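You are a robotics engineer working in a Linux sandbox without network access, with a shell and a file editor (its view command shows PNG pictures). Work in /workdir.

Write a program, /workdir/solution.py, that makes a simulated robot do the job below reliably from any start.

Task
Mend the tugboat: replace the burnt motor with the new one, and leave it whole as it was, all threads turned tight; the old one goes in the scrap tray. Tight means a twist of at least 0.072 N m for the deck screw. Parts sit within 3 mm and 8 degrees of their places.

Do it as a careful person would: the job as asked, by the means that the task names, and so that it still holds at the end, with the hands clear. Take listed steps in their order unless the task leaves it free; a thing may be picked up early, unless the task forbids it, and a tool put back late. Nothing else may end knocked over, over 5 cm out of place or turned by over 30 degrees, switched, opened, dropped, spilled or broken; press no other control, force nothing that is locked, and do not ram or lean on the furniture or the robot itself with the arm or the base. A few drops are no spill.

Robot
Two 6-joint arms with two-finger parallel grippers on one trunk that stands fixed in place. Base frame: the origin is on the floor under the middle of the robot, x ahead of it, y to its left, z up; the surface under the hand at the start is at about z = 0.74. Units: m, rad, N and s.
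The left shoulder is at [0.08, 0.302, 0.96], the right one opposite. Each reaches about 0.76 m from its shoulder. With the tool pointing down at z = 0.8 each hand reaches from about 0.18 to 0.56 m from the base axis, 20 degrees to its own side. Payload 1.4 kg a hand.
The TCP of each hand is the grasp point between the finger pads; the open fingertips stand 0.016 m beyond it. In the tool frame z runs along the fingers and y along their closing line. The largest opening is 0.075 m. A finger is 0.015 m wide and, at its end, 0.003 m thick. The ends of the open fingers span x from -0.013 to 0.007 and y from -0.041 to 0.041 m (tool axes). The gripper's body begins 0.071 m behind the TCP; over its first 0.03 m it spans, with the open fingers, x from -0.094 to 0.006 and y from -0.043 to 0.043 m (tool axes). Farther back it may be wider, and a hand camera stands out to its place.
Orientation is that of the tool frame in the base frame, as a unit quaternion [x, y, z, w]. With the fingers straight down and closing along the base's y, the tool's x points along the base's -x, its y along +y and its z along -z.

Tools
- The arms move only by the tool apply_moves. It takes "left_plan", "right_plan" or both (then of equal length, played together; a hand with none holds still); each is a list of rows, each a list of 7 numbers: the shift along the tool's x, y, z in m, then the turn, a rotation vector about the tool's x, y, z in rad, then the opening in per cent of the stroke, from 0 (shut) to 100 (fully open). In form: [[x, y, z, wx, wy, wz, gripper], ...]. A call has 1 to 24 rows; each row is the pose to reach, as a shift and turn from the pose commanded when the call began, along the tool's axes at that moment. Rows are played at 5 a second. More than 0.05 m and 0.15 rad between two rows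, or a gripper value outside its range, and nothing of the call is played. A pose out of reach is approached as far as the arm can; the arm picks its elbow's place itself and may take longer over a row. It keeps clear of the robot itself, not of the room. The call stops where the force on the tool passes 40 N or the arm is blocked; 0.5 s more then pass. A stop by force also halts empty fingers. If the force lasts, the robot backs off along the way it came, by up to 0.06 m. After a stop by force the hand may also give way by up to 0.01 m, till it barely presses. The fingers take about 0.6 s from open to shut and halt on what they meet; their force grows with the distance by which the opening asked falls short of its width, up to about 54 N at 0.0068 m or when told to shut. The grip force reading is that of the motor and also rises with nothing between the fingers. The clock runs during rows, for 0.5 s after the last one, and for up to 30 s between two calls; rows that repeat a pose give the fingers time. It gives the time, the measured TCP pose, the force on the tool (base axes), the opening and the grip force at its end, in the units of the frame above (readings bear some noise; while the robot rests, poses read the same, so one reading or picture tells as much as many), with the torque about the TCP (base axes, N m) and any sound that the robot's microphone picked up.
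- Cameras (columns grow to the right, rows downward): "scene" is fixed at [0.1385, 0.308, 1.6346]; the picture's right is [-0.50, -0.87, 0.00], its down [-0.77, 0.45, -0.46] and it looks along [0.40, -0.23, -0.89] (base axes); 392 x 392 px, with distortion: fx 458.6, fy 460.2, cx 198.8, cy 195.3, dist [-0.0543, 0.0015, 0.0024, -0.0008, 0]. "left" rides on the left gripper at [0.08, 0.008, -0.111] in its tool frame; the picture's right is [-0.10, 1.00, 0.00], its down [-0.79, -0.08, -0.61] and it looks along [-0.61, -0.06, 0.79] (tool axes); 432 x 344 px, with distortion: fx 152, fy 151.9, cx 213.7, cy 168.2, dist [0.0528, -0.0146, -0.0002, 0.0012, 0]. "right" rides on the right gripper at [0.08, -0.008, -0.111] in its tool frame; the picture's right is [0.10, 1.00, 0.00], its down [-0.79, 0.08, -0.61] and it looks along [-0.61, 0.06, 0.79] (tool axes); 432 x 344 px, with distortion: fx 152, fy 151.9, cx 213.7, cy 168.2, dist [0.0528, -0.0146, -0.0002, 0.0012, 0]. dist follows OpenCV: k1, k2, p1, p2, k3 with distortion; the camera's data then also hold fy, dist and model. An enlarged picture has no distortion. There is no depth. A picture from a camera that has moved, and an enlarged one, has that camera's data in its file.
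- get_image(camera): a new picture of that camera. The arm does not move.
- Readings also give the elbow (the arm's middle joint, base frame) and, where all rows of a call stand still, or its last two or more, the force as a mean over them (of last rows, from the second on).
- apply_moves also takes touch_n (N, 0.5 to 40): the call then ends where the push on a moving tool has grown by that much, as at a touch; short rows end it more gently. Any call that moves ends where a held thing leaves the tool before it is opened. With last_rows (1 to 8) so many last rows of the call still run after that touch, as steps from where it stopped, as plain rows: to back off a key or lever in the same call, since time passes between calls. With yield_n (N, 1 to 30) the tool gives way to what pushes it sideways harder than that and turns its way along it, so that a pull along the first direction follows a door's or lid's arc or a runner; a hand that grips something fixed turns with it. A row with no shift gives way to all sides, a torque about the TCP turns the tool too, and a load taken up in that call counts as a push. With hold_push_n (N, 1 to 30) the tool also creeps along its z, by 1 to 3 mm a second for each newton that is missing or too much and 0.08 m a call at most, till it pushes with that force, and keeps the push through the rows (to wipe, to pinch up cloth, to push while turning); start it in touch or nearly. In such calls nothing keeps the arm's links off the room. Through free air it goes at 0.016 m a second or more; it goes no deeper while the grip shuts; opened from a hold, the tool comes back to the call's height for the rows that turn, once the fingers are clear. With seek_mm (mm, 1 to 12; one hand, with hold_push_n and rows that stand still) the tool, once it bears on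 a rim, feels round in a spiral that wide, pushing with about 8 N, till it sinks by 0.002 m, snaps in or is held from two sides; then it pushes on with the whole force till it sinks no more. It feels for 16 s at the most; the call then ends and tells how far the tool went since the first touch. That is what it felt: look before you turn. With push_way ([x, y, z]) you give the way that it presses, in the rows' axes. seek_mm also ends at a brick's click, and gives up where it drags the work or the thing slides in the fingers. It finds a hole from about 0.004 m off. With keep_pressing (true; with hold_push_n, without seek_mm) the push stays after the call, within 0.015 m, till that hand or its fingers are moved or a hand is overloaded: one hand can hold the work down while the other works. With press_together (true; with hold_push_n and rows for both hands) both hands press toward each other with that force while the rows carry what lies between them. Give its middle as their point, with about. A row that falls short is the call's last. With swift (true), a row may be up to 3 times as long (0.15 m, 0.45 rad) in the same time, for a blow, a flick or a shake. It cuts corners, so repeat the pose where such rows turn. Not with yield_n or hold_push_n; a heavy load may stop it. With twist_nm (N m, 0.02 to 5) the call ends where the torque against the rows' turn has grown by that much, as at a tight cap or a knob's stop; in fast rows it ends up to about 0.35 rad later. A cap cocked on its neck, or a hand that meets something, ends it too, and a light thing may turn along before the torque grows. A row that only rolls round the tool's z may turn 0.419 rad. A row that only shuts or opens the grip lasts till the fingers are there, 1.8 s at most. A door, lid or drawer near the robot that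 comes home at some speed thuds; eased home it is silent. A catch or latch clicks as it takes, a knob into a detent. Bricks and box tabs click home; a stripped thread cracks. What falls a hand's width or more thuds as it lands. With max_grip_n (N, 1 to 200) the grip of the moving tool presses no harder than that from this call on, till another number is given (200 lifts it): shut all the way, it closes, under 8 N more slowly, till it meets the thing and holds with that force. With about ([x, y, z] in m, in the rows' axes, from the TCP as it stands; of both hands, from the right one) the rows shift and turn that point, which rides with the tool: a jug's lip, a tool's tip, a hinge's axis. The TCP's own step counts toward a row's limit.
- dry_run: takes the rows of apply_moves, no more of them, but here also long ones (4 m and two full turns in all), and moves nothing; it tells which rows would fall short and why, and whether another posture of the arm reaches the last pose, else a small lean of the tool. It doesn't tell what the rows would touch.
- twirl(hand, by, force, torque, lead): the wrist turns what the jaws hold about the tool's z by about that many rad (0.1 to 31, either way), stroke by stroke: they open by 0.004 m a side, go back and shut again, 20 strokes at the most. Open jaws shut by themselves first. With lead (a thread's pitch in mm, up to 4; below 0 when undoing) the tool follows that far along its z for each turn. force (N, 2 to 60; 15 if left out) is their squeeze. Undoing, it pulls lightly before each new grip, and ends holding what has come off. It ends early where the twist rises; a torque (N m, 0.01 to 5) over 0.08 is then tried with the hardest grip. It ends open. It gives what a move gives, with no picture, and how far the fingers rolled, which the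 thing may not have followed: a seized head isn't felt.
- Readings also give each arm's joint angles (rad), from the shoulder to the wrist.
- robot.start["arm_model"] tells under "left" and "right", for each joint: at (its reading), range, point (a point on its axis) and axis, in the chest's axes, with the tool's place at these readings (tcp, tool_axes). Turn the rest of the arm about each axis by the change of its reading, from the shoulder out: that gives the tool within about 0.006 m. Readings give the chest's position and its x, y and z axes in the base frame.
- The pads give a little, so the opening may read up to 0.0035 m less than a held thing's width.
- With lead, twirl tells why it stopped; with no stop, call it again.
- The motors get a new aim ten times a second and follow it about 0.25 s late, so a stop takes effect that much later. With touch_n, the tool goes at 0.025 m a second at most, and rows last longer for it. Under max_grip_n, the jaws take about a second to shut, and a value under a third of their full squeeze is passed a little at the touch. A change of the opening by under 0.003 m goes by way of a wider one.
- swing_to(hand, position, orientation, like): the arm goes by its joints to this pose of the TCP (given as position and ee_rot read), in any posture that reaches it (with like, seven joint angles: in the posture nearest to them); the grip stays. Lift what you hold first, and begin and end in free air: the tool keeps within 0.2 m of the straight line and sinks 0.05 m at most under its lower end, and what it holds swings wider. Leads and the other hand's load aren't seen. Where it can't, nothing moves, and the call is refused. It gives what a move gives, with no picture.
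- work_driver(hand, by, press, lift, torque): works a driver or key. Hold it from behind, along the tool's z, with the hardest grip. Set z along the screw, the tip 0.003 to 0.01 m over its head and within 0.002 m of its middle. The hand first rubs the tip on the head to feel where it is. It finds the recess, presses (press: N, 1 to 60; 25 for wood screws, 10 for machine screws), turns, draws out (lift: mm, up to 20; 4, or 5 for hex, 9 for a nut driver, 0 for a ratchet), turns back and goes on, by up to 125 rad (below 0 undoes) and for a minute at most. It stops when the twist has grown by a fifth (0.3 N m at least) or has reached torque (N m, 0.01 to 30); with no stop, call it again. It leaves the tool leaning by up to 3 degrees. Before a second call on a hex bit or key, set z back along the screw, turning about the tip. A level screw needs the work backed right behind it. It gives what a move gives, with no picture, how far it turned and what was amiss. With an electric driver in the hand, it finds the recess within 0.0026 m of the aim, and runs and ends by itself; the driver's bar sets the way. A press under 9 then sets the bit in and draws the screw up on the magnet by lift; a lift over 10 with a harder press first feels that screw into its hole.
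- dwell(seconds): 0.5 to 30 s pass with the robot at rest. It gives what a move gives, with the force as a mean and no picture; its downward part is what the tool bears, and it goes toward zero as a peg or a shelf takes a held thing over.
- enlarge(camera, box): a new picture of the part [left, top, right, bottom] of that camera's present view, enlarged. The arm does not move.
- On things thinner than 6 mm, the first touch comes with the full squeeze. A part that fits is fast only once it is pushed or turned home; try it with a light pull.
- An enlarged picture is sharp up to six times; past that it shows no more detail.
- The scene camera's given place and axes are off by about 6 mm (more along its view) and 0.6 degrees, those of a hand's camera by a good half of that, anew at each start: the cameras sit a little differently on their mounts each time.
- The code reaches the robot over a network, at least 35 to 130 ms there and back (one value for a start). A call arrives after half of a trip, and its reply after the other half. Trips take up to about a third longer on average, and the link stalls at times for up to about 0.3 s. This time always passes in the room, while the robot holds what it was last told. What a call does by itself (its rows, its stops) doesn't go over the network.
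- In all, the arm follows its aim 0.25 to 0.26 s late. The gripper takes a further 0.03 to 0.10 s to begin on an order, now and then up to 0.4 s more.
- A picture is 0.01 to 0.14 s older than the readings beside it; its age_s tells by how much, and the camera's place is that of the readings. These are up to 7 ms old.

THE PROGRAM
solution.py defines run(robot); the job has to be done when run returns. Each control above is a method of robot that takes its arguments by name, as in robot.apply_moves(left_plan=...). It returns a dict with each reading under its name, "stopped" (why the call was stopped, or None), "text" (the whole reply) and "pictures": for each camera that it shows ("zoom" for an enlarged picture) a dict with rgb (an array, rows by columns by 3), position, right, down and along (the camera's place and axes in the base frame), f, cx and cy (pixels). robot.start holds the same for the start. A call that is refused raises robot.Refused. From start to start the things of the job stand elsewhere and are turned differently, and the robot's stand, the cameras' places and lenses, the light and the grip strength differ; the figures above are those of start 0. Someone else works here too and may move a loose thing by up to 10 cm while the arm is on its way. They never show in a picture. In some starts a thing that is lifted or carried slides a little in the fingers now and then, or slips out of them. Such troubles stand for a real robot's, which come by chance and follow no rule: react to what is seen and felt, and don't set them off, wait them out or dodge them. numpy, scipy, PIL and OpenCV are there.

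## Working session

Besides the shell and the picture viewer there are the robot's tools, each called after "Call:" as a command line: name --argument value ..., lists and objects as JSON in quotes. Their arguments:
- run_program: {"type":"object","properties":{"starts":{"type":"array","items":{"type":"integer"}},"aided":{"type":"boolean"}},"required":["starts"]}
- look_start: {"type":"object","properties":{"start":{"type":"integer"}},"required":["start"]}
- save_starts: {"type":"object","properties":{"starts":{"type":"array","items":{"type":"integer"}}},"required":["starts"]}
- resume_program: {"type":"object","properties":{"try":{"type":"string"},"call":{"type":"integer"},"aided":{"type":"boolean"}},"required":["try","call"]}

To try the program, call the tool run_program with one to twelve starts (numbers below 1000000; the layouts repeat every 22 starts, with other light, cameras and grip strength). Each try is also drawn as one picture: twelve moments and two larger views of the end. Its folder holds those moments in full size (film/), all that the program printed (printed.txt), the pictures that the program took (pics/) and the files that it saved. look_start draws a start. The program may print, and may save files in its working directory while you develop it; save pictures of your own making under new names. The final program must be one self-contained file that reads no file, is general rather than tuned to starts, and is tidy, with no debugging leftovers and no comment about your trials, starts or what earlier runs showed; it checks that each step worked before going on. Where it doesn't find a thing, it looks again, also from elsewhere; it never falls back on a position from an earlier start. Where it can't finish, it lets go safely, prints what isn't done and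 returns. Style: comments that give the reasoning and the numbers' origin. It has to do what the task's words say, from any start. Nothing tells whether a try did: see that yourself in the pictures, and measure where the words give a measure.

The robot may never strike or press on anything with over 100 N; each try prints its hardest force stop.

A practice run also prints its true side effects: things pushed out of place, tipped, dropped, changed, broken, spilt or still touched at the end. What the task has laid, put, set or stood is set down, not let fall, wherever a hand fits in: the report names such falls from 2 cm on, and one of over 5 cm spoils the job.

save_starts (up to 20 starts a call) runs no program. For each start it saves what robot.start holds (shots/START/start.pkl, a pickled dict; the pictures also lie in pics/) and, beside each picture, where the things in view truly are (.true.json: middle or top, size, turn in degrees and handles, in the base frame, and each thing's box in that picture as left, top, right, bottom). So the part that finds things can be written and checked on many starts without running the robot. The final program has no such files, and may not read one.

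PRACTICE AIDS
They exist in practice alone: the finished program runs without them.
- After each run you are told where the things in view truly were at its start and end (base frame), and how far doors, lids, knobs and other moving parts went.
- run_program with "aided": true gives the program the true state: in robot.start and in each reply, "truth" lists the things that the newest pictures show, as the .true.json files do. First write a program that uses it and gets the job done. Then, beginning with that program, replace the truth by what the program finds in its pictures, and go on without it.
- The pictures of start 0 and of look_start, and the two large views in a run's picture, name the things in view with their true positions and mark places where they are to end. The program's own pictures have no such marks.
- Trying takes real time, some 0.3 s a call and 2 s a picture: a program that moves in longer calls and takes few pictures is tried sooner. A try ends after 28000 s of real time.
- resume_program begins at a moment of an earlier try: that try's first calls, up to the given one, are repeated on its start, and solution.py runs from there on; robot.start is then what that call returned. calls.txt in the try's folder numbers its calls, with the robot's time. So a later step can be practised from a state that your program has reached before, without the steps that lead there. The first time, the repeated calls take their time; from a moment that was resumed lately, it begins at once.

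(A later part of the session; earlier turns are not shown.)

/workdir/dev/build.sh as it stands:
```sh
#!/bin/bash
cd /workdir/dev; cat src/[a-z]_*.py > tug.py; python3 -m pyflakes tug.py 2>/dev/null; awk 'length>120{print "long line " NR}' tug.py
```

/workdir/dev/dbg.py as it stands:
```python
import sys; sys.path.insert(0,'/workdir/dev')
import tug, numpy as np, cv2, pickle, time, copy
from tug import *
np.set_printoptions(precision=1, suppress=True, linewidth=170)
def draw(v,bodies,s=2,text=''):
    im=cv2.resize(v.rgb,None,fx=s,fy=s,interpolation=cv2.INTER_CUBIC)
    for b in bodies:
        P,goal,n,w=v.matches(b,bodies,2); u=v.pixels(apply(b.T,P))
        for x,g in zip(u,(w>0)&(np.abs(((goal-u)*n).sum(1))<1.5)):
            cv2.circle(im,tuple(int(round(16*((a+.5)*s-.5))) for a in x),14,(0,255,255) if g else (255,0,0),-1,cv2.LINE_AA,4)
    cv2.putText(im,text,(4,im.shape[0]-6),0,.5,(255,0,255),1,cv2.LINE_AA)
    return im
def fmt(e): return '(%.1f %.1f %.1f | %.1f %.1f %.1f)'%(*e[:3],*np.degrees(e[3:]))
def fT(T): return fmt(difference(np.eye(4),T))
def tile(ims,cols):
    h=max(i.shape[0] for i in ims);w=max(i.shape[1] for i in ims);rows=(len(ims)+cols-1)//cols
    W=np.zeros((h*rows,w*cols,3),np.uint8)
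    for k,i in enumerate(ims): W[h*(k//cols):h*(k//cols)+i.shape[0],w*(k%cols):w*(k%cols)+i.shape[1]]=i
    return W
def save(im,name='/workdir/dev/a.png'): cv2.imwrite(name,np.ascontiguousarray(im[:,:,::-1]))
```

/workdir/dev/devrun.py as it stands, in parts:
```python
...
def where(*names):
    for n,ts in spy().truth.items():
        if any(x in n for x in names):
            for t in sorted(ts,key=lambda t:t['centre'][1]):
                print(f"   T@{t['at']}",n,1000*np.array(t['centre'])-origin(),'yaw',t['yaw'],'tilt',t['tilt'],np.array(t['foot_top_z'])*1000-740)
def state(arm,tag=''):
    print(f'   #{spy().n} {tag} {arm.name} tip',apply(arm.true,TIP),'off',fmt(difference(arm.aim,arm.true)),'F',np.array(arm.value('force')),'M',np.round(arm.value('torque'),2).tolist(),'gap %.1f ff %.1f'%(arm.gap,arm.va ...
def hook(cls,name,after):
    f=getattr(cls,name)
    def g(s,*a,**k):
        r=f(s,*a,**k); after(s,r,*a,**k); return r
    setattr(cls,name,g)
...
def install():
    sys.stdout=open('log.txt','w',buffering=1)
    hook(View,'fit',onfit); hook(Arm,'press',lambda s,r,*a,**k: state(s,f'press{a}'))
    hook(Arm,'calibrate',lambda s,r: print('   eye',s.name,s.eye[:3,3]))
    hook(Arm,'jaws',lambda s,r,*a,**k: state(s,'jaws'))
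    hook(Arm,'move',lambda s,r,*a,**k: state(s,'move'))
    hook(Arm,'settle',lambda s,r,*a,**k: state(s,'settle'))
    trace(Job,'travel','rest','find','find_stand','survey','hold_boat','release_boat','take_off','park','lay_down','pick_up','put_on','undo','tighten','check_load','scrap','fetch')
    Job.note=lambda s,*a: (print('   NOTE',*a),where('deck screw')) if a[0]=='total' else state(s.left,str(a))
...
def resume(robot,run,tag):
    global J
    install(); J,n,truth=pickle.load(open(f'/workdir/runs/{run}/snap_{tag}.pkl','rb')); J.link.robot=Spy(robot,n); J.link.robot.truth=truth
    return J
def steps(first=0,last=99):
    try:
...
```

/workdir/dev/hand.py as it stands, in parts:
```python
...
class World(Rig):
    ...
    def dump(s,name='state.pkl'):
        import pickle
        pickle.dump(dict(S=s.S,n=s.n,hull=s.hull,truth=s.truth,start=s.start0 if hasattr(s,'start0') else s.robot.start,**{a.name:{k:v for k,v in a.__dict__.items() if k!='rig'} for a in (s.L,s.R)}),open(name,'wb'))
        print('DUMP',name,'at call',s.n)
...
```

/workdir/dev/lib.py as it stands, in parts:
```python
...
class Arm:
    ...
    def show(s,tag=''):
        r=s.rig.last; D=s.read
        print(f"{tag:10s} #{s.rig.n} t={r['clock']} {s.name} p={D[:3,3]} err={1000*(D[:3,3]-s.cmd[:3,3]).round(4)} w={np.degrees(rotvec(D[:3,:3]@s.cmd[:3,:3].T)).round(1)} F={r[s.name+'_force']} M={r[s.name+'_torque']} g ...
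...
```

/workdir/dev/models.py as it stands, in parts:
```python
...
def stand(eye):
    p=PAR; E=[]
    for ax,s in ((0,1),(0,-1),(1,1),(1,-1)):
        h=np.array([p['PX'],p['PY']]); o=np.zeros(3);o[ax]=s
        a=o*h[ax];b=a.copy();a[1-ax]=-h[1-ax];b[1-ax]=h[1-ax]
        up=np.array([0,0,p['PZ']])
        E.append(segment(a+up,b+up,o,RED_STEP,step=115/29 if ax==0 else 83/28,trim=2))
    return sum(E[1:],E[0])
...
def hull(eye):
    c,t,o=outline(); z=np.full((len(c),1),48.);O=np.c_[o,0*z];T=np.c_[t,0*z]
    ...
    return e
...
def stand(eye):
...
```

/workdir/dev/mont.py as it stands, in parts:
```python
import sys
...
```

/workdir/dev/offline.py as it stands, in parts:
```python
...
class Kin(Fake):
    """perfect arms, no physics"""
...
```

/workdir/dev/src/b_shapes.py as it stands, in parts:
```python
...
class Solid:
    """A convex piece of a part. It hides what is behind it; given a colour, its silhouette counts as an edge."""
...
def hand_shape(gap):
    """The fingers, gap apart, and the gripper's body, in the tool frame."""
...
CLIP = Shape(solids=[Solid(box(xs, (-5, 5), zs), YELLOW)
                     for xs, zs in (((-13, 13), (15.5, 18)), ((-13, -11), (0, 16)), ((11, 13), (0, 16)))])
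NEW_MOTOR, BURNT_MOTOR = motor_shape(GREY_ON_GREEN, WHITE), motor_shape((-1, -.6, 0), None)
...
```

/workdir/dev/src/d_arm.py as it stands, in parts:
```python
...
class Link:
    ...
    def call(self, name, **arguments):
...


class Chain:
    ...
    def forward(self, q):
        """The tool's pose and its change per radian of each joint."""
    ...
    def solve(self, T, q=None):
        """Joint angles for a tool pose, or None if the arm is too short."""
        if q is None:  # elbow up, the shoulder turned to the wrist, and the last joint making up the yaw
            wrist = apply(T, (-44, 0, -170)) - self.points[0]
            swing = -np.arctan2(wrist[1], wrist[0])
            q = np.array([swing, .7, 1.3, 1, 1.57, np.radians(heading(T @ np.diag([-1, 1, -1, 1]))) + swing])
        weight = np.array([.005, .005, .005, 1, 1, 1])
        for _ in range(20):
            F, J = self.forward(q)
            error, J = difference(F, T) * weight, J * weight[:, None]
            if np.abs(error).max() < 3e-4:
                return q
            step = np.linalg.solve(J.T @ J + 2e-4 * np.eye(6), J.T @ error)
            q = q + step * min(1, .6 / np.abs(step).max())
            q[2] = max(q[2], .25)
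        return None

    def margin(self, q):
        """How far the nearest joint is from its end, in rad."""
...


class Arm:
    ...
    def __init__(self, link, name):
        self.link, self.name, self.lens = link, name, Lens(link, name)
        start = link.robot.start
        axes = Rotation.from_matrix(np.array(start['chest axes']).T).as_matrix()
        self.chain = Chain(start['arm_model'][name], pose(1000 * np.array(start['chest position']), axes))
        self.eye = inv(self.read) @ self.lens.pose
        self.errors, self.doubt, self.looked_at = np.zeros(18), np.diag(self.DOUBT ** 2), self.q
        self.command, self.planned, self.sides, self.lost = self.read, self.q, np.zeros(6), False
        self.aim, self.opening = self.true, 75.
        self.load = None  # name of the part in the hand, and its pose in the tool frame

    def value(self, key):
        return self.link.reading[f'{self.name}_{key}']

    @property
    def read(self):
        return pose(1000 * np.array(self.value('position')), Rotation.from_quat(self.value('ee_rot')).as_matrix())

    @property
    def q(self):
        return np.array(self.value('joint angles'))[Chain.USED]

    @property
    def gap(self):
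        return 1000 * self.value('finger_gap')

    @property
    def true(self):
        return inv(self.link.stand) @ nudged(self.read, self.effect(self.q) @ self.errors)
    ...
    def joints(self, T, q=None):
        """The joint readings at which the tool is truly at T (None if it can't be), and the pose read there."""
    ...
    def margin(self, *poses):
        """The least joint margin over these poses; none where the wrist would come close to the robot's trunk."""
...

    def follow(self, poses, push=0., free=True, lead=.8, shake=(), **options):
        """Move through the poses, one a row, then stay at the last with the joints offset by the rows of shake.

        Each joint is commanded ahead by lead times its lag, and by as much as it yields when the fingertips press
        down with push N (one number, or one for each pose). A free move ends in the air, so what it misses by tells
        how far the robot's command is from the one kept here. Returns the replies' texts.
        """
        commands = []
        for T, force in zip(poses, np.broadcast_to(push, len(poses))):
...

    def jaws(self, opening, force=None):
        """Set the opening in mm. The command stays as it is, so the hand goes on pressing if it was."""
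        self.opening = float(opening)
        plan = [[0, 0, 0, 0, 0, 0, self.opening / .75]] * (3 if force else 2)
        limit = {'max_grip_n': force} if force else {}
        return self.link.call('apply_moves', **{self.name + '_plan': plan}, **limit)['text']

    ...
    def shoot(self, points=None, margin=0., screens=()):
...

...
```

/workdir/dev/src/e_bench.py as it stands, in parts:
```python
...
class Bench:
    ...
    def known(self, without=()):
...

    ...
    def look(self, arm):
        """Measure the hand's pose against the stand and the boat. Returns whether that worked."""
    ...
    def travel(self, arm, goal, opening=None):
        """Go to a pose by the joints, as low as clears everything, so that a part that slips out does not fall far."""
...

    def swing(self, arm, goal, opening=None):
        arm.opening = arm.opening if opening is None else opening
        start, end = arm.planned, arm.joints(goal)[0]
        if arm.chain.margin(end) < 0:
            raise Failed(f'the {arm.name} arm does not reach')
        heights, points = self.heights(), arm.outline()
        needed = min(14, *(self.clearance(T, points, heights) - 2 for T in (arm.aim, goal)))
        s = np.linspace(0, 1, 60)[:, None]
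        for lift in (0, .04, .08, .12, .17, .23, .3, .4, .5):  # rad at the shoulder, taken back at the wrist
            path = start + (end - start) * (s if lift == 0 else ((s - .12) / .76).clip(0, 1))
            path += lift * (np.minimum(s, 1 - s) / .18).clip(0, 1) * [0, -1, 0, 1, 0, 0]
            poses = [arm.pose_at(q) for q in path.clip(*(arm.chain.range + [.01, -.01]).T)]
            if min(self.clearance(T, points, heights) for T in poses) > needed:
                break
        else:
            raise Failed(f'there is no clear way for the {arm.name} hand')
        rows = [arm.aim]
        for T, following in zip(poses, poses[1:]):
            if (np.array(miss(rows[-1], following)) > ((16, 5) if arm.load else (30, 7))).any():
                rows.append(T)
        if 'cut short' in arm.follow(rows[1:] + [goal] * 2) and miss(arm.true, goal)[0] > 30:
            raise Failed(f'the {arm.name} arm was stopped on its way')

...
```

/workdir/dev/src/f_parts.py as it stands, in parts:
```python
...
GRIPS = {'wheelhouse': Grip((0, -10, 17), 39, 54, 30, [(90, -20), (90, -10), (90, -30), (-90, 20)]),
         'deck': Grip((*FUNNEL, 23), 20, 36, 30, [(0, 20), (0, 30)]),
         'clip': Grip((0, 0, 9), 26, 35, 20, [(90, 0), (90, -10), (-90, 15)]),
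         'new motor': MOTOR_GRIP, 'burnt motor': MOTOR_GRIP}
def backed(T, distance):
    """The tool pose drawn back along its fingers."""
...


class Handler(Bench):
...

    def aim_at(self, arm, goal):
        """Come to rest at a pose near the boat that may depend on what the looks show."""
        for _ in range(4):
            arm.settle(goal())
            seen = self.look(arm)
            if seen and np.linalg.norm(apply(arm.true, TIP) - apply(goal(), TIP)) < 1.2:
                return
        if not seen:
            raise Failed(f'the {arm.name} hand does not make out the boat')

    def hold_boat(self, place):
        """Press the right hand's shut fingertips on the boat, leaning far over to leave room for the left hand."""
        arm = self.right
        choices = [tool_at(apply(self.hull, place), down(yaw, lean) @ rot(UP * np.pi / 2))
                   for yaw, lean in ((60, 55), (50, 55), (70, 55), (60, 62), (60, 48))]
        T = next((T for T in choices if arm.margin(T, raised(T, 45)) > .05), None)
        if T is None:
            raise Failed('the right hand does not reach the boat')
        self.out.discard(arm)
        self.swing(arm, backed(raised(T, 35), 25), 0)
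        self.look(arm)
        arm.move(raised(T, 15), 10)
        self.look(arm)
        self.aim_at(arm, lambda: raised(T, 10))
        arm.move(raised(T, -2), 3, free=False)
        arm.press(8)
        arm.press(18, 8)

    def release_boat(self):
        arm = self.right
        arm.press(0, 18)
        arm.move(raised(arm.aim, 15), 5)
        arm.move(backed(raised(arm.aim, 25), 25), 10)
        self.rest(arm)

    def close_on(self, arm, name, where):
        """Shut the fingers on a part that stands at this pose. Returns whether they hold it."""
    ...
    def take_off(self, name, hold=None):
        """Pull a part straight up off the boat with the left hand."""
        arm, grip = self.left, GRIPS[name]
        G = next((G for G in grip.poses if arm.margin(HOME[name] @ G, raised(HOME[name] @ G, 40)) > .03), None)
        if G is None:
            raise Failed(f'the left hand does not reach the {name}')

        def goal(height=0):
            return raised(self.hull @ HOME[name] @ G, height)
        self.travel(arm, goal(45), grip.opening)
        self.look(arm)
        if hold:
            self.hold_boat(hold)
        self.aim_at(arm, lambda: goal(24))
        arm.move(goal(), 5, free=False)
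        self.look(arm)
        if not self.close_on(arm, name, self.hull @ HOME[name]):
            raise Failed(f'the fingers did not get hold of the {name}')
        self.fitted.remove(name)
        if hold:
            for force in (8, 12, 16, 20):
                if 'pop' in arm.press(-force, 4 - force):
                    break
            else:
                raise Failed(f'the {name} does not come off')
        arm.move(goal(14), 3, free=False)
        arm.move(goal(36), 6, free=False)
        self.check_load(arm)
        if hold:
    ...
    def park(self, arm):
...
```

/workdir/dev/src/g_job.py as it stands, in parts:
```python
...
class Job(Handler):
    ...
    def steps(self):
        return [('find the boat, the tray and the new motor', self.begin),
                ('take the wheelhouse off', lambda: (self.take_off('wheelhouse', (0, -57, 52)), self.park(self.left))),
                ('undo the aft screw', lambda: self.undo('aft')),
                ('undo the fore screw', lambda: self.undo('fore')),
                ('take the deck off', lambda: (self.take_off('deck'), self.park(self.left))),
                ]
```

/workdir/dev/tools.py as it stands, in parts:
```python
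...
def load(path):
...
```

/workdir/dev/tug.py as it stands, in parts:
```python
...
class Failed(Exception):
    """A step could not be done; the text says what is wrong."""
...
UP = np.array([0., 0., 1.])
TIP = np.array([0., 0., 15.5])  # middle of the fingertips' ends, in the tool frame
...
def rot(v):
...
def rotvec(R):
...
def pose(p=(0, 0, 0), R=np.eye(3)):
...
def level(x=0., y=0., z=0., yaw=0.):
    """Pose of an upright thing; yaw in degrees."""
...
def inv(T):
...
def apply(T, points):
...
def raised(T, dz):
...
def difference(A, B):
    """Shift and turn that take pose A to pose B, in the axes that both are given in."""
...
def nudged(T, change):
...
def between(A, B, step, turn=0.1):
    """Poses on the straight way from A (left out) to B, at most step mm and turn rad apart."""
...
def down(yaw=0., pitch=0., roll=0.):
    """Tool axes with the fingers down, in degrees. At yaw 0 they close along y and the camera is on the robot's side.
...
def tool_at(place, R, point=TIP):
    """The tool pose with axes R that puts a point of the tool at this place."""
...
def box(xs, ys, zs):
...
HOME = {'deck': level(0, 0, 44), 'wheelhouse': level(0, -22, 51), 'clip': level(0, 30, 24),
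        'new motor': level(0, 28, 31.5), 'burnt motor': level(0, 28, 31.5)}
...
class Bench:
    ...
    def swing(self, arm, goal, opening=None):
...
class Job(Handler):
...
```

```bash
cd /workdir/dev/src; python3 - <<'EOF'
import re
s=open('d_arm.py').read()
a=s.index('    def follow('); b=s.index('    def jaws(')
s=s[:a]+'''    def follow(self, poses, push=0., free=True, lead=.8, **options):
        """Move through the poses, one a row. Returns the replies' texts.

        Each joint is commanded ahead by lead times its lag, and by as much as it yields when the fingertips press
        down with push N (one number, or one for each pose). A free move ends in the air, so what it misses by tells
        how far the robot's command is from the one kept here.
        """
        rows, size = [], 2.5 if options.get('swift') else 1
        for T, force in zip(poses, np.broadcast_to(push, len(poses))):
            q, read = self.joints(T, self.planned)
            if self.chain.margin(q) < 0:
                raise Failed(f'the {self.name} arm does not reach')
            self.sides = np.clip(self.sides + 4 * (q - self.planned) / self.LAG, -1, 1)
            self.planned, self.aim, J = q, T, self.chain.forward(q)[1]
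            torques = J.T @ np.r_[-UP, np.cross(read[:3, :3] @ TIP, -UP)] * force / 1000
            command = pose(self.trim) @ nudged(read, J @ (lead * self.sides * self.LAG + torques / self.STIFFNESS))
            rows += between(rows[-1] if rows else self.command, command, 48 * size, .147 * size)  # a row's limits
        text = ''
        for k in range(0, len(rows), 24):
            steps = [inv(self.command) @ T for T in rows[k:k + 24]]
            plan = [[*(T[:3, 3] / 1000).tolist(), *rotvec(T).tolist(), self.opening / .75] for T in steps]
            reply = self.link.call('apply_moves', **{self.name + '_plan': plan}, **options)
            text += reply['text'] + '\\n'
            if reply['stopped'] or 'out of reach' in reply['text']:
                self.command, self.planned, self.aim, self.lost = self.read, self.q, self.true, True
                return text + 'cut short'
            self.command = rows[k:k + 24][-1]
        if free and not np.any(push):
            self.command = nudged(self.command, (.9 if self.lost else .2) * difference(read, self.read))
            self.lost = False
        return text

    def press(self, force, start=0.):
        """Press down (below 0: pull up) with about this force in N, from the height at which the tool now is."""
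        T = raised(self.aim, -self.astray[2])
        forces = np.linspace(start, force, 2 + int(abs(force - start) / 3))[1:]
        return self.follow([T] * len(forces), forces, free=False, lead=0)

    def move(self, T, step=20., **options):
        return self.follow(between(self.aim, T, step) + [T], **options)

    def creep(self, T, step=3.):
        """Go on to T, making up for most of what the last move missed by (part of that is chance, some 0.5 mm)."""
        self.trim = np.clip(self.trim + .7 * self.link.stand[:3, :3] @ self.astray, -4, 4)
        return self.move(T, step, free=False)

'''+s[b:]
s=s.replace('''        self.aim, self.opening = self.true, 75.
''','''        self.aim, self.opening, self.trim = self.true, 75., np.zeros(3)
''')
s=s.replace('''    @property
    def unsure(self):''','''    @property
    def astray(self):
        """The way from the fingertips to where they were sent."""
        return apply(self.aim, TIP) - apply(self.true, TIP)

    @property
    def unsure(self):''')
open('d_arm.py','w').write(s)
s=open('e_bench.py').read()
s=s.replace('''        arm.opening = arm.opening if opening is None else opening
''','''        arm.opening, arm.trim = arm.opening if opening is None else opening, np.zeros(3)
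''')
open('e_bench.py','w').write(s)
s=open('f_parts.py').read()
a=s.index('    def aim_at('); b=s.index('    def hold_boat(')
s=s[:a]+'''    def aim_at(self, arm, goal):
        """Come down in stages to a pose in the air near the boat, which may depend on what the looks show."""
        for _ in range(3):
            arm.follow(between(arm.aim, raised(goal(), 16), 10) + [raised(goal(), dz) for dz in (13, 10, 10)], free=False)
            seen = self.look(arm)
            arm.creep(raised(goal(), 5))
            arm.creep(goal())
            if seen and np.linalg.norm(arm.astray[:2]) < 1.5:
                return
        if not seen:
            raise Failed(f'the {arm.name} hand does not make out the boat')

'''+s[b:]
open('f_parts.py','w').write(s)
EOF
cd ..; ./build.sh; sed -i "s/hook(Arm,'settle',lambda s,r,\*a,\*\*k: state(s,'settle'))//" devrun.py
python3 - <<'EOF'
s=open('/workdir/dev/devrun.py').read()
s=s.replace("J.link.robot.truth=truth\n","J.link.robot.truth=truth\n    for a in (J.left,J.right): a.__dict__.setdefault('trim',np.zeros(3))\n")
s+='''
def zoom(arm,points,margin,name):
    v=arm.shoot(points,margin); b=J.known()[:2]
    save(tile([cv2.resize(v.rgb,None,fx=1.5,fy=1.5,interpolation=cv2.INTER_CUBIC),draw(v,b,1.5,name)],2),name+'.png'); pickle.dump((v.rgb,v.f,v.centre,v.camera,J.hull),open(name+'.pkl','wb')); return v
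'''
open('/workdir/dev/devrun.py','w').write(s)
EOF
cd /workdir; cat > solution.py <<'EOF'
import sys; sys.path.insert(0,'/workdir/dev')
import devrun as D
from dbg import *
def run(robot):
    J=D.resume(robot,'026_start6',4); a=J.left
    def goal(h=0): return raised(J.hull@HOME['clip']@GRIPS['clip'].poses[0],h)
    P=box((-25,25),(0,65),(20,48))
    J.travel(a,tool_at((-30,30,95),down(0,20)),75); J.look(a); D.zoom(a,P,0,'z0')
    J.travel(a,goal(45),35); J.look(a); D.zoom(a,P,0,'z1')
    J.aim_at(a,lambda:goal(22)); D.zoom(a,P,0,'z2')
    a.creep(goal()); J.look(a); D.zoom(a,P,0,'z3')
    D.where('hull','clip','motor')
    print(J.close_on(a,'clip',J.hull@HOME['clip']))
    D.zoom(a,P,0,'z4'); D.where('hull','clip','motor')
    for h in (2,4,6):
        a.move(goal(h),1,free=False); D.zoom(a,P,0,f'z5_{h}'); D.where('hull','clip','motor')
EOF
```

```text
long line 250
long line 1007
long line 1173
```

Call:
resume_program --try "026_start6" --call 259 --aided true

```text
start 6: the program ran to its end; ended at 590 s after 22 calls; force stops 0; side effects: tug clip is still touched; picture: runs/029_start6/film.png
truly, at the start (base frame, m): tugboat hull middle [0.565, 0.176, 0.775], turned -90.0 degrees; new motor middle [0.481, 0.088, 0.748], turned -73.0 degrees; boat deck middle [0.565, 0.176, 0.805], turned -90.0 degrees; wheelhouse middle [0.565, 0.154, 0.808], turned -90.0 degrees; scrap tray top [0.555, -0.072, 0.744], turned -87.0 degrees; cross screwdriver middle [0.423, -0.049, 0.755], turned -110.0 degrees; scrap tray middle [0.555, -0.072, 0.752], turned -87.0 degrees
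truly, at the end (base frame, m): tugboat hull middle [0.568, 0.175, 0.786], turned -90.0 degrees; new motor middle [0.481, 0.088, 0.748], turned -73.0 degrees; boat deck middle [0.494, 0.373, 0.761], turned -91.0 degrees; blue cell middle [0.584, 0.157, 0.78], turned -90.0 degrees; motor clip middle [0.568, 0.205, 0.784], turned -90.0 degrees; wheelhouse middle [0.469, 0.22, 0.756], turned -90.0 degrees; burnt motor middle [0.567, 0.209, 0.782], turned 90.0 degrees; scrap tray top [0.555, -0.072, 0.744], turned -87.0 degrees; screw tray middle [0.675, 0.38, 0.746], turned -90.0 degrees; tugboat leaflet middle [0.853, 0.229, 0.873], turned -96.0 degrees; scrap tray middle [0.555, -0.072, 0.752], turned -87.0 degrees; cross screwdriver middle [0.423, -0.049, 0.755], turned -110.0 degrees
```

```bash
cd /workdir/runs/029_start6; cut -c1-200 log.txt; python3 ../../dev/mont.py /workdir/dev/a.png 1 1 z0.png z1.png z3.png
```

```text
#259 travel left (-35.3 30.0 109.6 | 0.0 160.0 0.0) 75
      v1 122/138 222/272 cam (-1.1 -0.3 -0.9 | 0.2 0.2 -0.3) body (0.8 -1.2 0.1 | -0.1 -0.1 0.7)
#262 travel left (0.4 28.9 93.5 | -128.0 126.5 -0.2) 35
      v2 57/84 214/259 cam (1.7 0.4 1.0 | 0.0 -0.4 0.1) body (-0.3 -1.2 0.1 | -0.1 -0.1 0.7)
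      v3 48/72 187/250 cam (0.0 1.0 -0.6 | 0.1 0.1 0.2) body (-0.3 -1.5 0.0 | -0.1 -0.1 0.6)
   #268 move left tip [-1.6 29.1 58.9] off (-0.8 0.5 -1.1 | -0.0 0.3 0.4) F [-9.8  1.2 -0.4] M [0.07, 0.05, 0.04] gap 35.0 ff 0.0
   #269 move left tip [-0.2 27.6 57.3] off (0.5 -0.9 2.3 | -0.1 0.1 0.3) F [0.6 0.1 1.8] M [0.08, 0.08, 0.0] gap 35.0 ff 0.0
   #271 move left tip [-0.5 28.1 34.1] off (0.2 -0.4 1.1 | -0.1 0.1 0.3) F [1.5 0.4 1.5] M [0.06, 0.05, 0.05] gap 35.0 ff 0.1
      v4 31/43 154/231 cam (-0.3 -0.1 -0.2 | 0.0 0.0 -0.0) body (-0.0 -1.5 0.0 | -0.1 -0.1 0.5)
   T@272 tugboat hull [ 0. -1. 35.] yaw -89.0 tilt 0 [ 8. 63.]
   T@272 new motor [-84. -88.   8.] yaw -73.0 tilt 0 [ 0. 15.]
   T@272 burnt motor [-1. 33. 32.] yaw 91.0 tilt 0 [24. 39.]
   T@272 motor clip [-1. 29. 33.] yaw -89.0 tilt 0 [24. 42.]
   #274 jaws left tip [-0.8 28.5 33.3] off (0.1 0.1 0.5 | -0.1 -0.1 0.1) F [-4.8  0.6  3.3] M [0.07, 0.03, 0.07] gap 26.4 ff 17.2
True
   T@274 tugboat hull [ 0. -1. 35.] yaw -89.0 tilt 0 [ 8. 63.]
   T@274 new motor [-84. -88.   8.] yaw -73.0 tilt 0 [ 0. 15.]
   T@274 burnt motor [-1. 33. 32.] yaw 91.0 tilt 0 [24. 39.]
   T@274 motor clip [ 0. 29. 33.] yaw -89.0 tilt 0 [24. 42.]
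   #276 move left tip [-0.7 29.2 34.2] off (-0.3 0.7 -0.8 | -0.3 -0.0 0.2) F [13.  -1.5 -0.9] M [0.11, 0.03, 0.05] gap 26.4 ff 16.6
   T@276 tugboat hull [ 0. -1. 35.] yaw -90.0 tilt 0 [ 8. 63.]
   T@276 new motor [-84. -88.   8.] yaw -73.0 tilt 0 [ 0. 15.]
   T@276 burnt motor [-1. 33. 32.] yaw 90.0 tilt 0 [24. 39.]
   T@276 motor clip [ 0. 29. 33.] yaw -90.0 tilt 0 [24. 42.]
   #278 move left tip [ 1.3 29.1 42.3] off (1.7 0.6 5.3 | -0.3 -0.1 0.0) F [-13.8   1.   -1.5] M [0.0, -0.06, 0.06] gap 26.4 ff 16.8
   T@278 tugboat hull [ 2. -1. 45.] yaw -90.0 tilt 0 [17. 72.]
   T@278 new motor [-84. -88.   8.] yaw -73.0 tilt 0 [ 0. 15.]
   T@278 burnt motor [ 2. 33. 41.] yaw 90.0 tilt 0 [33. 48.]
   T@278 motor clip [ 2. 29. 42.] yaw -90.0 tilt 0 [33. 52.]
   #280 move left tip [ 1.9 29.  44.1] off (2.3 0.5 5.1 | -0.3 -0.1 0.0) F [ 4.  -0.8  0.7] M [0.03, -0.04, 0.02] gap 26.4 ff 17.0
   T@280 tugboat hull [ 3. -1. 46.] yaw -90.0 tilt 0 [18. 74.]
   T@280 new motor [-84. -88.   8.] yaw -73.0 tilt 0 [ 0. 15.]
   T@280 burnt motor [ 2. 33. 42.] yaw 90.0 tilt 0 [34. 50.]
   T@280 motor clip [ 3. 29. 44.] yaw -90.0 tilt 0 [34. 53.]
```

View /workdir/dev/a.png

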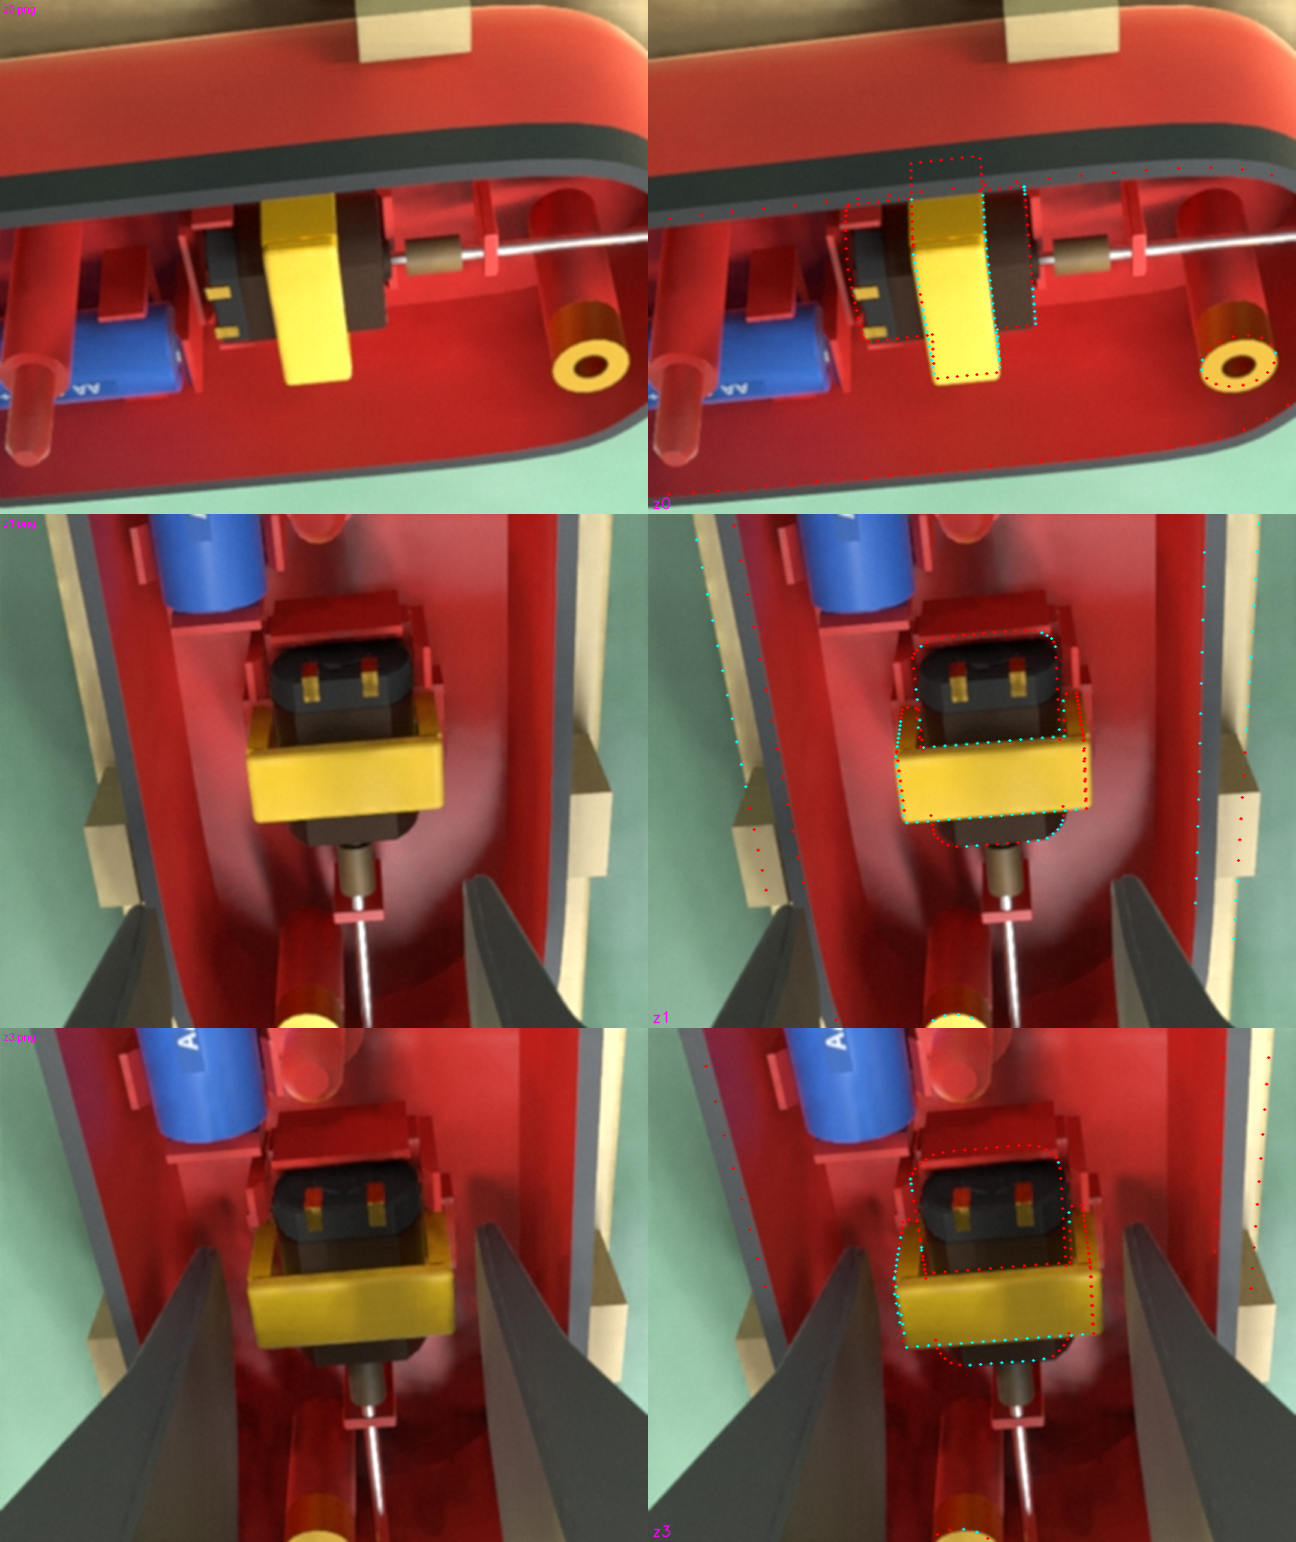

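```bash
cd /workdir; cat > /tmp/p.py <<'EOF'
import pickle,numpy as np,cv2,sys
np.set_printoptions(precision=1,suppress=True,linewidth=170)
A=[]
for i,S in enumerate((0,3,6,16)):
    o=pickle.load(open(f'runs/027_start{S}/fr.pkl','rb'))
    for p in range(3):
        r=o[p*30:(p+1)*30]
        off=np.array([x[3] for x in r[:25]])*1e3; e=np.array([(x[4]+x[5])/2 for x in r[:25]])*1e3; 
        d=e-off
        up=d[19:25].mean(0); dn=d[7:13].mean(0); sg=np.array([1,1,-1,1,1,1])
        print(S,p,'lag',(dn-up)/2*sg,'bias',(dn+up)/2); A.append((dn-up)/2*sg)
print(np.mean(A,0))
EOF
python3 /tmp/p.py; cd runs/029_start6;  python3 ../../dev/mont.py /workdir/dev/a.png 1 .8 z4.png z5_6.png
```

```text
0 0 lag [1.3 4.3 0.1 8.2 7.  9.1] bias [-0.5  2.4 -2.9  2.  -2.5  0.7]
0 1 lag [0.6 3.1 0.6 7.4 9.  9. ] bias [ 0.8  0.8 -0.7  1.   0.1  1.8]
0 2 lag [0.6 5.  2.4 6.7 7.5 9.4] bias [ 0.6  3.5 -4.6  4.3  0.7  1.1]
3 0 lag [1.7 5.4 0.9 9.  9.8 9.5] bias [-1.8  3.2 -2.6  1.5 -1.7  0.1]
3 1 lag [ 1.7  2.7  0.7  7.3 12.6  9.7] bias [-1.5  1.5 -0.9 -0.   1.1  0.1]
3 2 lag [ 0.8  3.9  0.1  6.3 10.   9.2] bias [-1.1  1.  -1.1 -0.7  1.7 -0.4]
6 0 lag [1.1 4.7 0.7 8.7 9.9 8.4] bias [-1.6  0.   0.   2.3 -4.2  0.8]
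6 1 lag [ 1.6  3.1  0.6  9.2 11.6  9.6] bias [-1.7  1.8 -1.1  3.3 -1.  -0.2]
6 2 lag [1.  5.3 1.5 6.6 9.8 9. ] bias [-1.5  2.2 -2.2  0.6 -1.7 -0.7]
16 0 lag [ 1.   6.9  2.7 11.1  9.1  9.4] bias [ 0.3  2.8 -1.   2.5 -1.2 -0.2]
16 1 lag [ 1.   3.2  1.6  7.4 11.6 10.7] bias [ 1.4  1.6 -1.6  2.2  2.7  0.1]
16 2 lag [ 2.   4.4 -0.3  6.8 10.3 11.9] bias [ 0.7  3.4 -3.5  3.9  0.6 -0.5]
[1.2 4.3 1.  7.9 9.9 9.6]
```

```bash
cd /workdir/runs; ls 029_start6/film 026_start0/film; python3 -c "
from PIL import Image
im=Image.open('026_start0/film.png'); print(im.size)
w,h=im.size
im.crop((0,h-w//2,w,h)).save('/workdir/dev/a.png')"
```

```text
026_start0/film:
00_0s.png
01_10s.png
02_23s.png
03_34s.png
04_48s.png
05_64s.png
06_72s.png
07_85s.png
08_101s.png
09_116s.png
10_132s.png
11_143s.png

029_start6/film:
00_0s.png
01_25s.png
02_54s.png
03_88s.png
04_118s.png
05_148s.png
06_207s.png
07_260s.png
08_323s.png
09_401s.png
10_499s.png
11_590s.png
(1280, 1000)
```

View /workdir/dev/a.png

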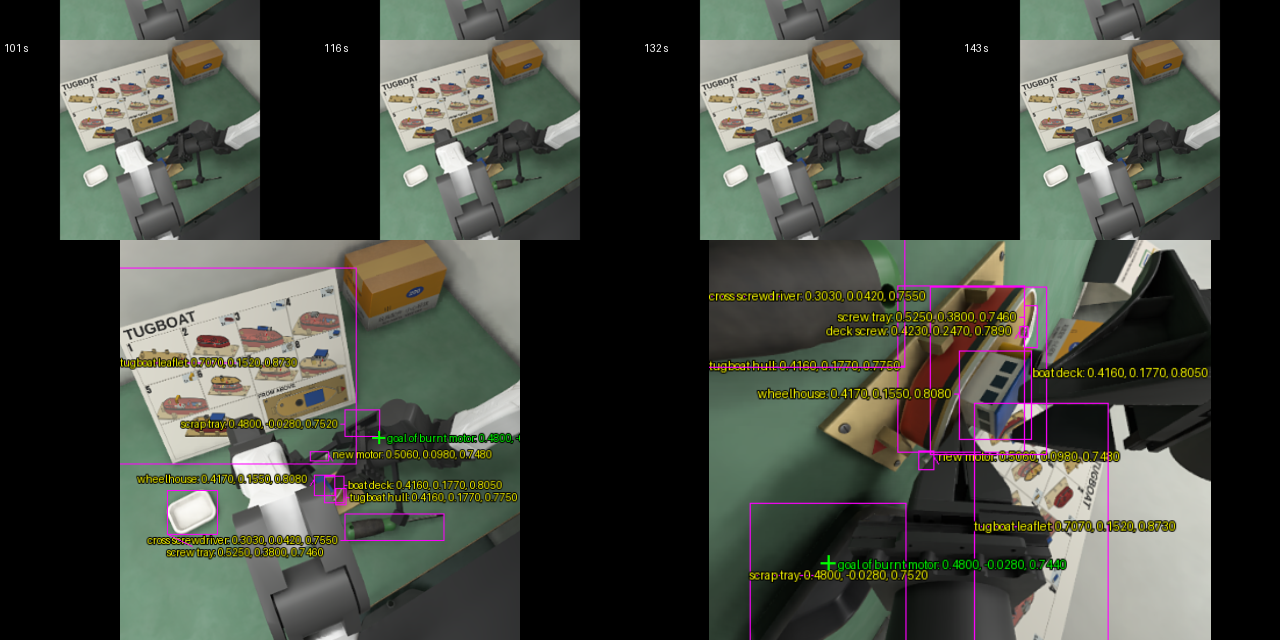

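```bash
cd /workdir/dev; cat > t.py <<'EOF'
from dbg import *
from offline import *
f=Kin(0); J=Job(f)
L=[(415,176),(465,176),(465,126),(465,76),(465,26),(515,176),(515,126),(515,76),(515,26),(565,176)]
def hand_solids(gap):
    return [Solid(box((-94,8),(-43,43),(-71,-130))),Solid(box((58,112),(-28,28),(-92,-148))),Solid(box((0,88),(-15,15),(-120,-150))),Solid(box((-85,0),(-40,40),(-130,-260)))]+hand_shape(gap).solids[1:]
from scipy.optimize import minimize
def dist(A,TA,B,TB):
    best=1e9
    for a in A:
        for b in B:
            P=apply(TA,a.corners);Q=apply(TB,b.corners); D=(P[:,None]-Q[None]).reshape(-1,3); x=D.mean(0)
            for _ in range(200):
                s=D[np.argmin(D@x)]; d=x-s; t=np.clip(x@d/(d@d+1e-9),0,1); x=x-t*d
            best=min(best,np.linalg.norm(x))
    return best
TL=HOME['clip']@GRIPS['clip'].poses[0]
TW=HOME['wheelhouse']@GRIPS['wheelhouse'].poses[0]
print('wheelhouse',dist(hand_solids(54),TW,hand_solids(0),tool_at((0,-57,52),down(60,55)@rot(UP*np.pi/2))))
for place in ((0,-12,63),(-5,-35,48)):
  for flip in (1,-1):
    for lean in (55,62,70):
        row=''
        for yaw in (20,30,40,50,60,75,90):
            T=tool_at(place,down(yaw,lean)@rot(UP*flip*np.pi/2),TIP-(0,0,8)); m=[]
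            for x,y in L:
                J.link.stand=level(x,y,740); m.append(J.right.margin(T,raised(T,40)))
            row+=f'  y{yaw}: m{min(m):5.2f} d{dist(hand_solids(35),TL,hand_solids(0),T):3.0f}'
        print(place,flip,lean,row)
EOF
python3 t.py
```

```text
wheelhouse 28.802923912146678
(0, -12, 63) 1 55   y20: m 0.07 d  0  y30: m 0.23 d  0  y40: m 0.38 d  0  y50: m 0.51 d  0  y60: m 0.56 d  0  y75: m-1.00 d  0  y90: m-1.00 d  0
(0, -12, 63) 1 62   y20: m 0.13 d  3  y30: m 0.27 d  1  y40: m 0.40 d  0  y50: m 0.51 d  0  y60: m 0.62 d  0  y75: m 0.15 d  0  y90: m-1.00 d  0
(0, -12, 63) 1 70   y20: m 0.21 d 14  y30: m 0.30 d 10  y40: m 0.34 d  8  y50: m 0.42 d  6  y60: m 0.56 d  5  y75: m 0.39 d  5  y90: m-1.00 d  7
(0, -12, 63) -1 55   y20: m-3.18 d  3  y30: m-3.02 d  3  y40: m-2.88 d  0  y50: m-2.74 d  0  y60: m-2.61 d  0  y75: m-2.40 d  0  y90: m-2.15 d  0
(0, -12, 63) -1 62   y20: m-3.11 d  5  y30: m-2.97 d 11  y40: m-2.84 d  5  y50: m-2.73 d  1  y60: m-2.62 d  0  y75: m-2.44 d  0  y90: m-2.21 d  0
(0, -12, 63) -1 70   y20: m-3.01 d  7  y30: m-2.89 d 15  y40: m-2.80 d 16  y50: m-2.71 d 11  y60: m-2.63 d  5  y75: m-2.49 d  5  y90: m-2.31 d  7
(-5, -35, 48) 1 55   y20: m 0.09 d 12  y30: m 0.25 d  9  y40: m 0.39 d  6  y50: m 0.53 d  4  y60: m 0.66 d  3  y75: m 0.20 d  4  y90: m-1.00 d  7
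(-5, -35, 48) 1 62   y20: m 0.14 d 21  y30: m 0.29 d 19  y40: m 0.41 d 16  y50: m 0.52 d 15  y60: m 0.64 d 14  y75: m 0.45 d 15  y90: m-1.00 d 17
(-5, -35, 48) 1 70   y20: m 0.21 d 33  y30: m 0.20 d 30  y40: m 0.25 d 28  y50: m 0.35 d 27  y60: m 0.50 d 26  y75: m 0.58 d 26  y90: m-1.00 d 28
(-5, -35, 48) -1 55   y20: m-3.18 d 17  y30: m-3.01 d 14  y40: m-2.87 d 11  y50: m-2.73 d  6  y60: m-2.60 d  3  y75: m-2.38 d  4  y90: m-2.12 d  7
(-5, -35, 48) -1 62   y20: m-3.11 d 27  y30: m-2.96 d 24  y40: m-2.84 d 20  y50: m-2.72 d 16  y60: m-2.61 d 14  y75: m-2.42 d 15  y90: m-2.19 d 17
(-5, -35, 48) -1 70   y20: m-3.00 d 32  y30: m-2.89 d 35  y40: m-2.79 d 30  y50: m-2.70 d 27  y60: m-2.62 d 26  y75: m-2.48 d 26  y90: m-2.29 d 28
```

```bash
cd /workdir/dev/src; python3 - <<'EOF'
s=open('d_arm.py').read()
s=s.replace('''            if np.abs(error).max() < 3e-4:
                return q
''','''            if np.abs(error).max() < 3e-4:
                return (q + np.pi) % (2 * np.pi) - np.pi
''')
open('d_arm.py','w').write(s)
s=open('f_parts.py').read()
a=s.index('    def hold_boat('); b=s.index('    def release_boat(')
s=s[:a]+'''    def hold_boat(self, place, lean):
        """Press the right hand's shut fingertips on the boat, leaning far over to leave room for the left hand."""
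        arm = self.right
        choices = [tool_at(apply(self.hull, place), down(yaw, lean) @ rot(UP * np.pi / 2)) for yaw in (55, 45, 65)]
        T = next((T for T in choices if arm.margin(T, raised(T, 45)) > .05), None)
        if T is None:
            raise Failed('the right hand does not reach the boat')
        self.out.discard(arm)
        self.swing(arm, backed(raised(T, 30), 25), 0)
        self.look(arm)
        self.aim_at(arm, lambda: raised(T, 10))
        arm.move(raised(T, -2), 3, free=False)
        arm.press(8)
        arm.press(22, 8)

'''+s[b:]
s=s.replace("self.hold_boat(hold)","self.hold_boat(*hold)").replace("arm.press(0, 18)","arm.press(0, 22)")
s=s.replace("""        arm.move(goal(), 5, free=False)
        self.look(arm)
        if not self.close_on""","""        arm.creep(goal(), 5)
        if not self.close_on""").replace("(8, 12, 16, 20)","(4, 8, 12, 16, 20)").replace("self.travel(arm, goal(45), grip.opening)","self.travel(arm, goal(55), grip.opening)").replace("raised(HOME[name] @ G, 40)) > .03","raised(HOME[name] @ G, 55)) > .03")
open('f_parts.py','w').write(s)
s=open('g_job.py').read()
s=s.replace("('wheelhouse', (0, -57, 52))","('wheelhouse', ((0, -57, 52), 55))")
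s=s.replace("""self.park(self.left))),
                ]""","""self.park(self.left))),
                ('take the clip off', lambda: (self.take_off('clip', ((-2, -31, 50), 62)), self.park(self.left))),
                ('take the burnt motor out', lambda: (self.take_off('burnt motor'), self.park(self.left))),
                ]""")
open('g_job.py','w').write(s)
s=open('b_shapes.py').read()
s=s.replace("(((-13, 13), (15.5, 18)), ((-13, -11), (0, 16)), ((11, 13), (0, 16)))","(((-13.4, 13.4), (15.5, 18)), ((-13.4, -10.6), (0, 16)), ((10.6, 13.4), (0, 16)))")
open('b_shapes.py','w').write(s)
EOF
cd ..; ./build.sh; python3 - <<'EOF'
s=open('/workdir/dev/devrun.py').read()
s=s.replace("hook(Arm,'press',lambda s,r,*a,**k: state(s,f'press{a}'))","hook(Arm,'press',lambda s,r,*a,**k: state(s,f'press{a}')); hook(Job,'check_load',lambda s,r,a,*b,**k: (print('   load',a.load and fT(inv(a.load[1]))),where('hull',a.load[0] if a.load else 'hull')))")
open('/workdir/dev/devrun.py','w').write(s)
EOF
cd /workdir; cat > solution.py <<'EOF'
import sys; sys.path.insert(0,'/workdir/dev')
import devrun as D
from dbg import *
def run(robot):
    J=D.resume(robot,'026_start6',4); D.steps(5,6)
EOF
```

```text
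long line 250
long line 1007
long line 1169
long line 1218
```

Call:
resume_program --try "026_start6" --call 259 --aided true

```text
start 6: the program ran to its end; ended at 567 s after 0 calls; force stops 0; side effects: none; picture: runs/030_start6/film.png
truly, at the start (base frame, m): tugboat hull middle [0.565, 0.176, 0.775], turned -90.0 degrees; new motor middle [0.481, 0.088, 0.748], turned -73.0 degrees; boat deck middle [0.565, 0.176, 0.805], turned -90.0 degrees; wheelhouse middle [0.565, 0.154, 0.808], turned -90.0 degrees; scrap tray top [0.555, -0.072, 0.744], turned -87.0 degrees; cross screwdriver middle [0.423, -0.049, 0.755], turned -110.0 degrees; scrap tray middle [0.555, -0.072, 0.752], turned -87.0 degrees
truly, at the end (base frame, m): tugboat hull middle [0.565, 0.175, 0.775], turned -89.0 degrees; new motor middle [0.481, 0.088, 0.748], turned -73.0 degrees; boat deck middle [0.494, 0.373, 0.761], turned -91.0 degrees; blue cell middle [0.581, 0.157, 0.769], turned -89.0 degrees; motor clip middle [0.564, 0.205, 0.773], turned -89.0 degrees; deck screw middle [0.503, 0.443, 0.746], turned 32.0 degrees; deck screw middle [0.488, 0.337, 0.745], turned 29.0 degrees; wheelhouse middle [0.469, 0.22, 0.756], turned -90.0 degrees; burnt motor middle [0.564, 0.209, 0.772], turned 91.0 degrees; scrap tray top [0.555, -0.072, 0.744], turned -87.0 degrees; screw tray middle [0.675, 0.38, 0.746], turned -90.0 degrees; cross screwdriver middle [0.423, -0.049, 0.755], turned -110.0 degrees; tugboat leaflet middle [0.853, 0.229, 0.873], turned -96.0 degrees; scrap tray middle [0.555, -0.072, 0.752], turned -87.0 degrees
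FAIL ValueError('setting an array element with a sequence. The requested array has an inhomogeneous shape after 1 dimensions. The detected shape was (2,) + inhomogeneous part.')
SNAP fail at call 259 pics 0 clock 567.2
```

```bash
cd /workdir/runs/030_start6; cut -c1-170 log.txt
```

```text
===== 5 take the clip off
Traceback (most recent call last):
AttributeError: 'tuple' object has no attribute 'shape'

During handling of the above exception, another exception occurred:

Traceback (most recent call last):
  File "/workdir/dev/devrun.py", line 80, in steps
    print('=====',k,text); f(); snapshot(k)
                           ~^^
  File "/workdir/dev/tug.py", line 1222, in <lambda>
    ('take the clip off', lambda: (self.take_off('clip', ((-2, -31, 50), 62)), self.park(self.left))),
                                   ~~~~~~~~~~~~~^^^^^^^^^^^^^^^^^^^^^^^^^^^^^
  File "/workdir/dev/devrun.py", line 42, in g
    print(f'#{spy().n} '+'.'*DEPTH[0]+name,*[x.name if isinstance(x,Arm) else fT(x) if np.shape(x)==(4,4) else x for x in a if not callable(x)])
                                                                                       ~~~~~~~~^^^
ValueError: setting an array element with a sequence. The requested array has an inhomogeneous shape after 1 dimensions. The detected shape was (2,) + inhomogeneous part.
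FAIL ValueError('setting an array element with a sequence. The requested array has an inhomogeneous shape after 1 dimensions. The detected shape was (2,) + inhomogeneous 
SNAP fail at call 259 pics 0 clock 567.2
```

```bash
cd /workdir/dev; sed -i 's/fT(x) if np.shape(x)==(4,4) else x/fT(x) if getattr(x,"shape",0)==(4,4) else x/' devrun.py
```

```text
(no output)
```

Call:
resume_program --try "026_start6" --call 259 --aided true

```text
start 6: the program ran to its end; ended at 660 s after 63 calls; force stops 0; side effects: none; picture: runs/031_start6/film.png
truly, at the start (base frame, m): tugboat hull middle [0.565, 0.176, 0.775], turned -90.0 degrees; new motor middle [0.481, 0.088, 0.748], turned -73.0 degrees; boat deck middle [0.565, 0.176, 0.805], turned -90.0 degrees; wheelhouse middle [0.565, 0.154, 0.808], turned -90.0 degrees; scrap tray top [0.555, -0.072, 0.744], turned -87.0 degrees; cross screwdriver middle [0.423, -0.049, 0.755], turned -110.0 degrees; scrap tray middle [0.555, -0.072, 0.752], turned -87.0 degrees
truly, at the end (base frame, m): tugboat hull middle [0.565, 0.175, 0.775], turned -90.0 degrees; new motor middle [0.481, 0.088, 0.748], turned -73.0 degrees; boat deck middle [0.494, 0.373, 0.761], turned -91.0 degrees; blue cell middle [0.581, 0.157, 0.769], turned -90.0 degrees; motor clip middle [0.446, 0.135, 0.749], turned -90.0 degrees; deck screw middle [0.503, 0.443, 0.746], turned 32.0 degrees; deck screw middle [0.488, 0.337, 0.745], turned 29.0 degrees; wheelhouse middle [0.469, 0.22, 0.756], turned -90.0 degrees; burnt motor middle [0.384, 0.223, 0.748], turned 91.0 degrees; scrap tray top [0.555, -0.072, 0.744], turned -87.0 degrees; cross screwdriver middle [0.423, -0.049, 0.755], turned -110.0 degrees; screw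 tray middle [0.675, 0.38, 0.746], turned -90.0 degrees; scrap tray middle [0.555, -0.072, 0.752], turned -87.0 degrees
SNAP 5 at call 300 pics 10 clock 630.1
SNAP 6 at call 322 pics 16 clock 659.5
```

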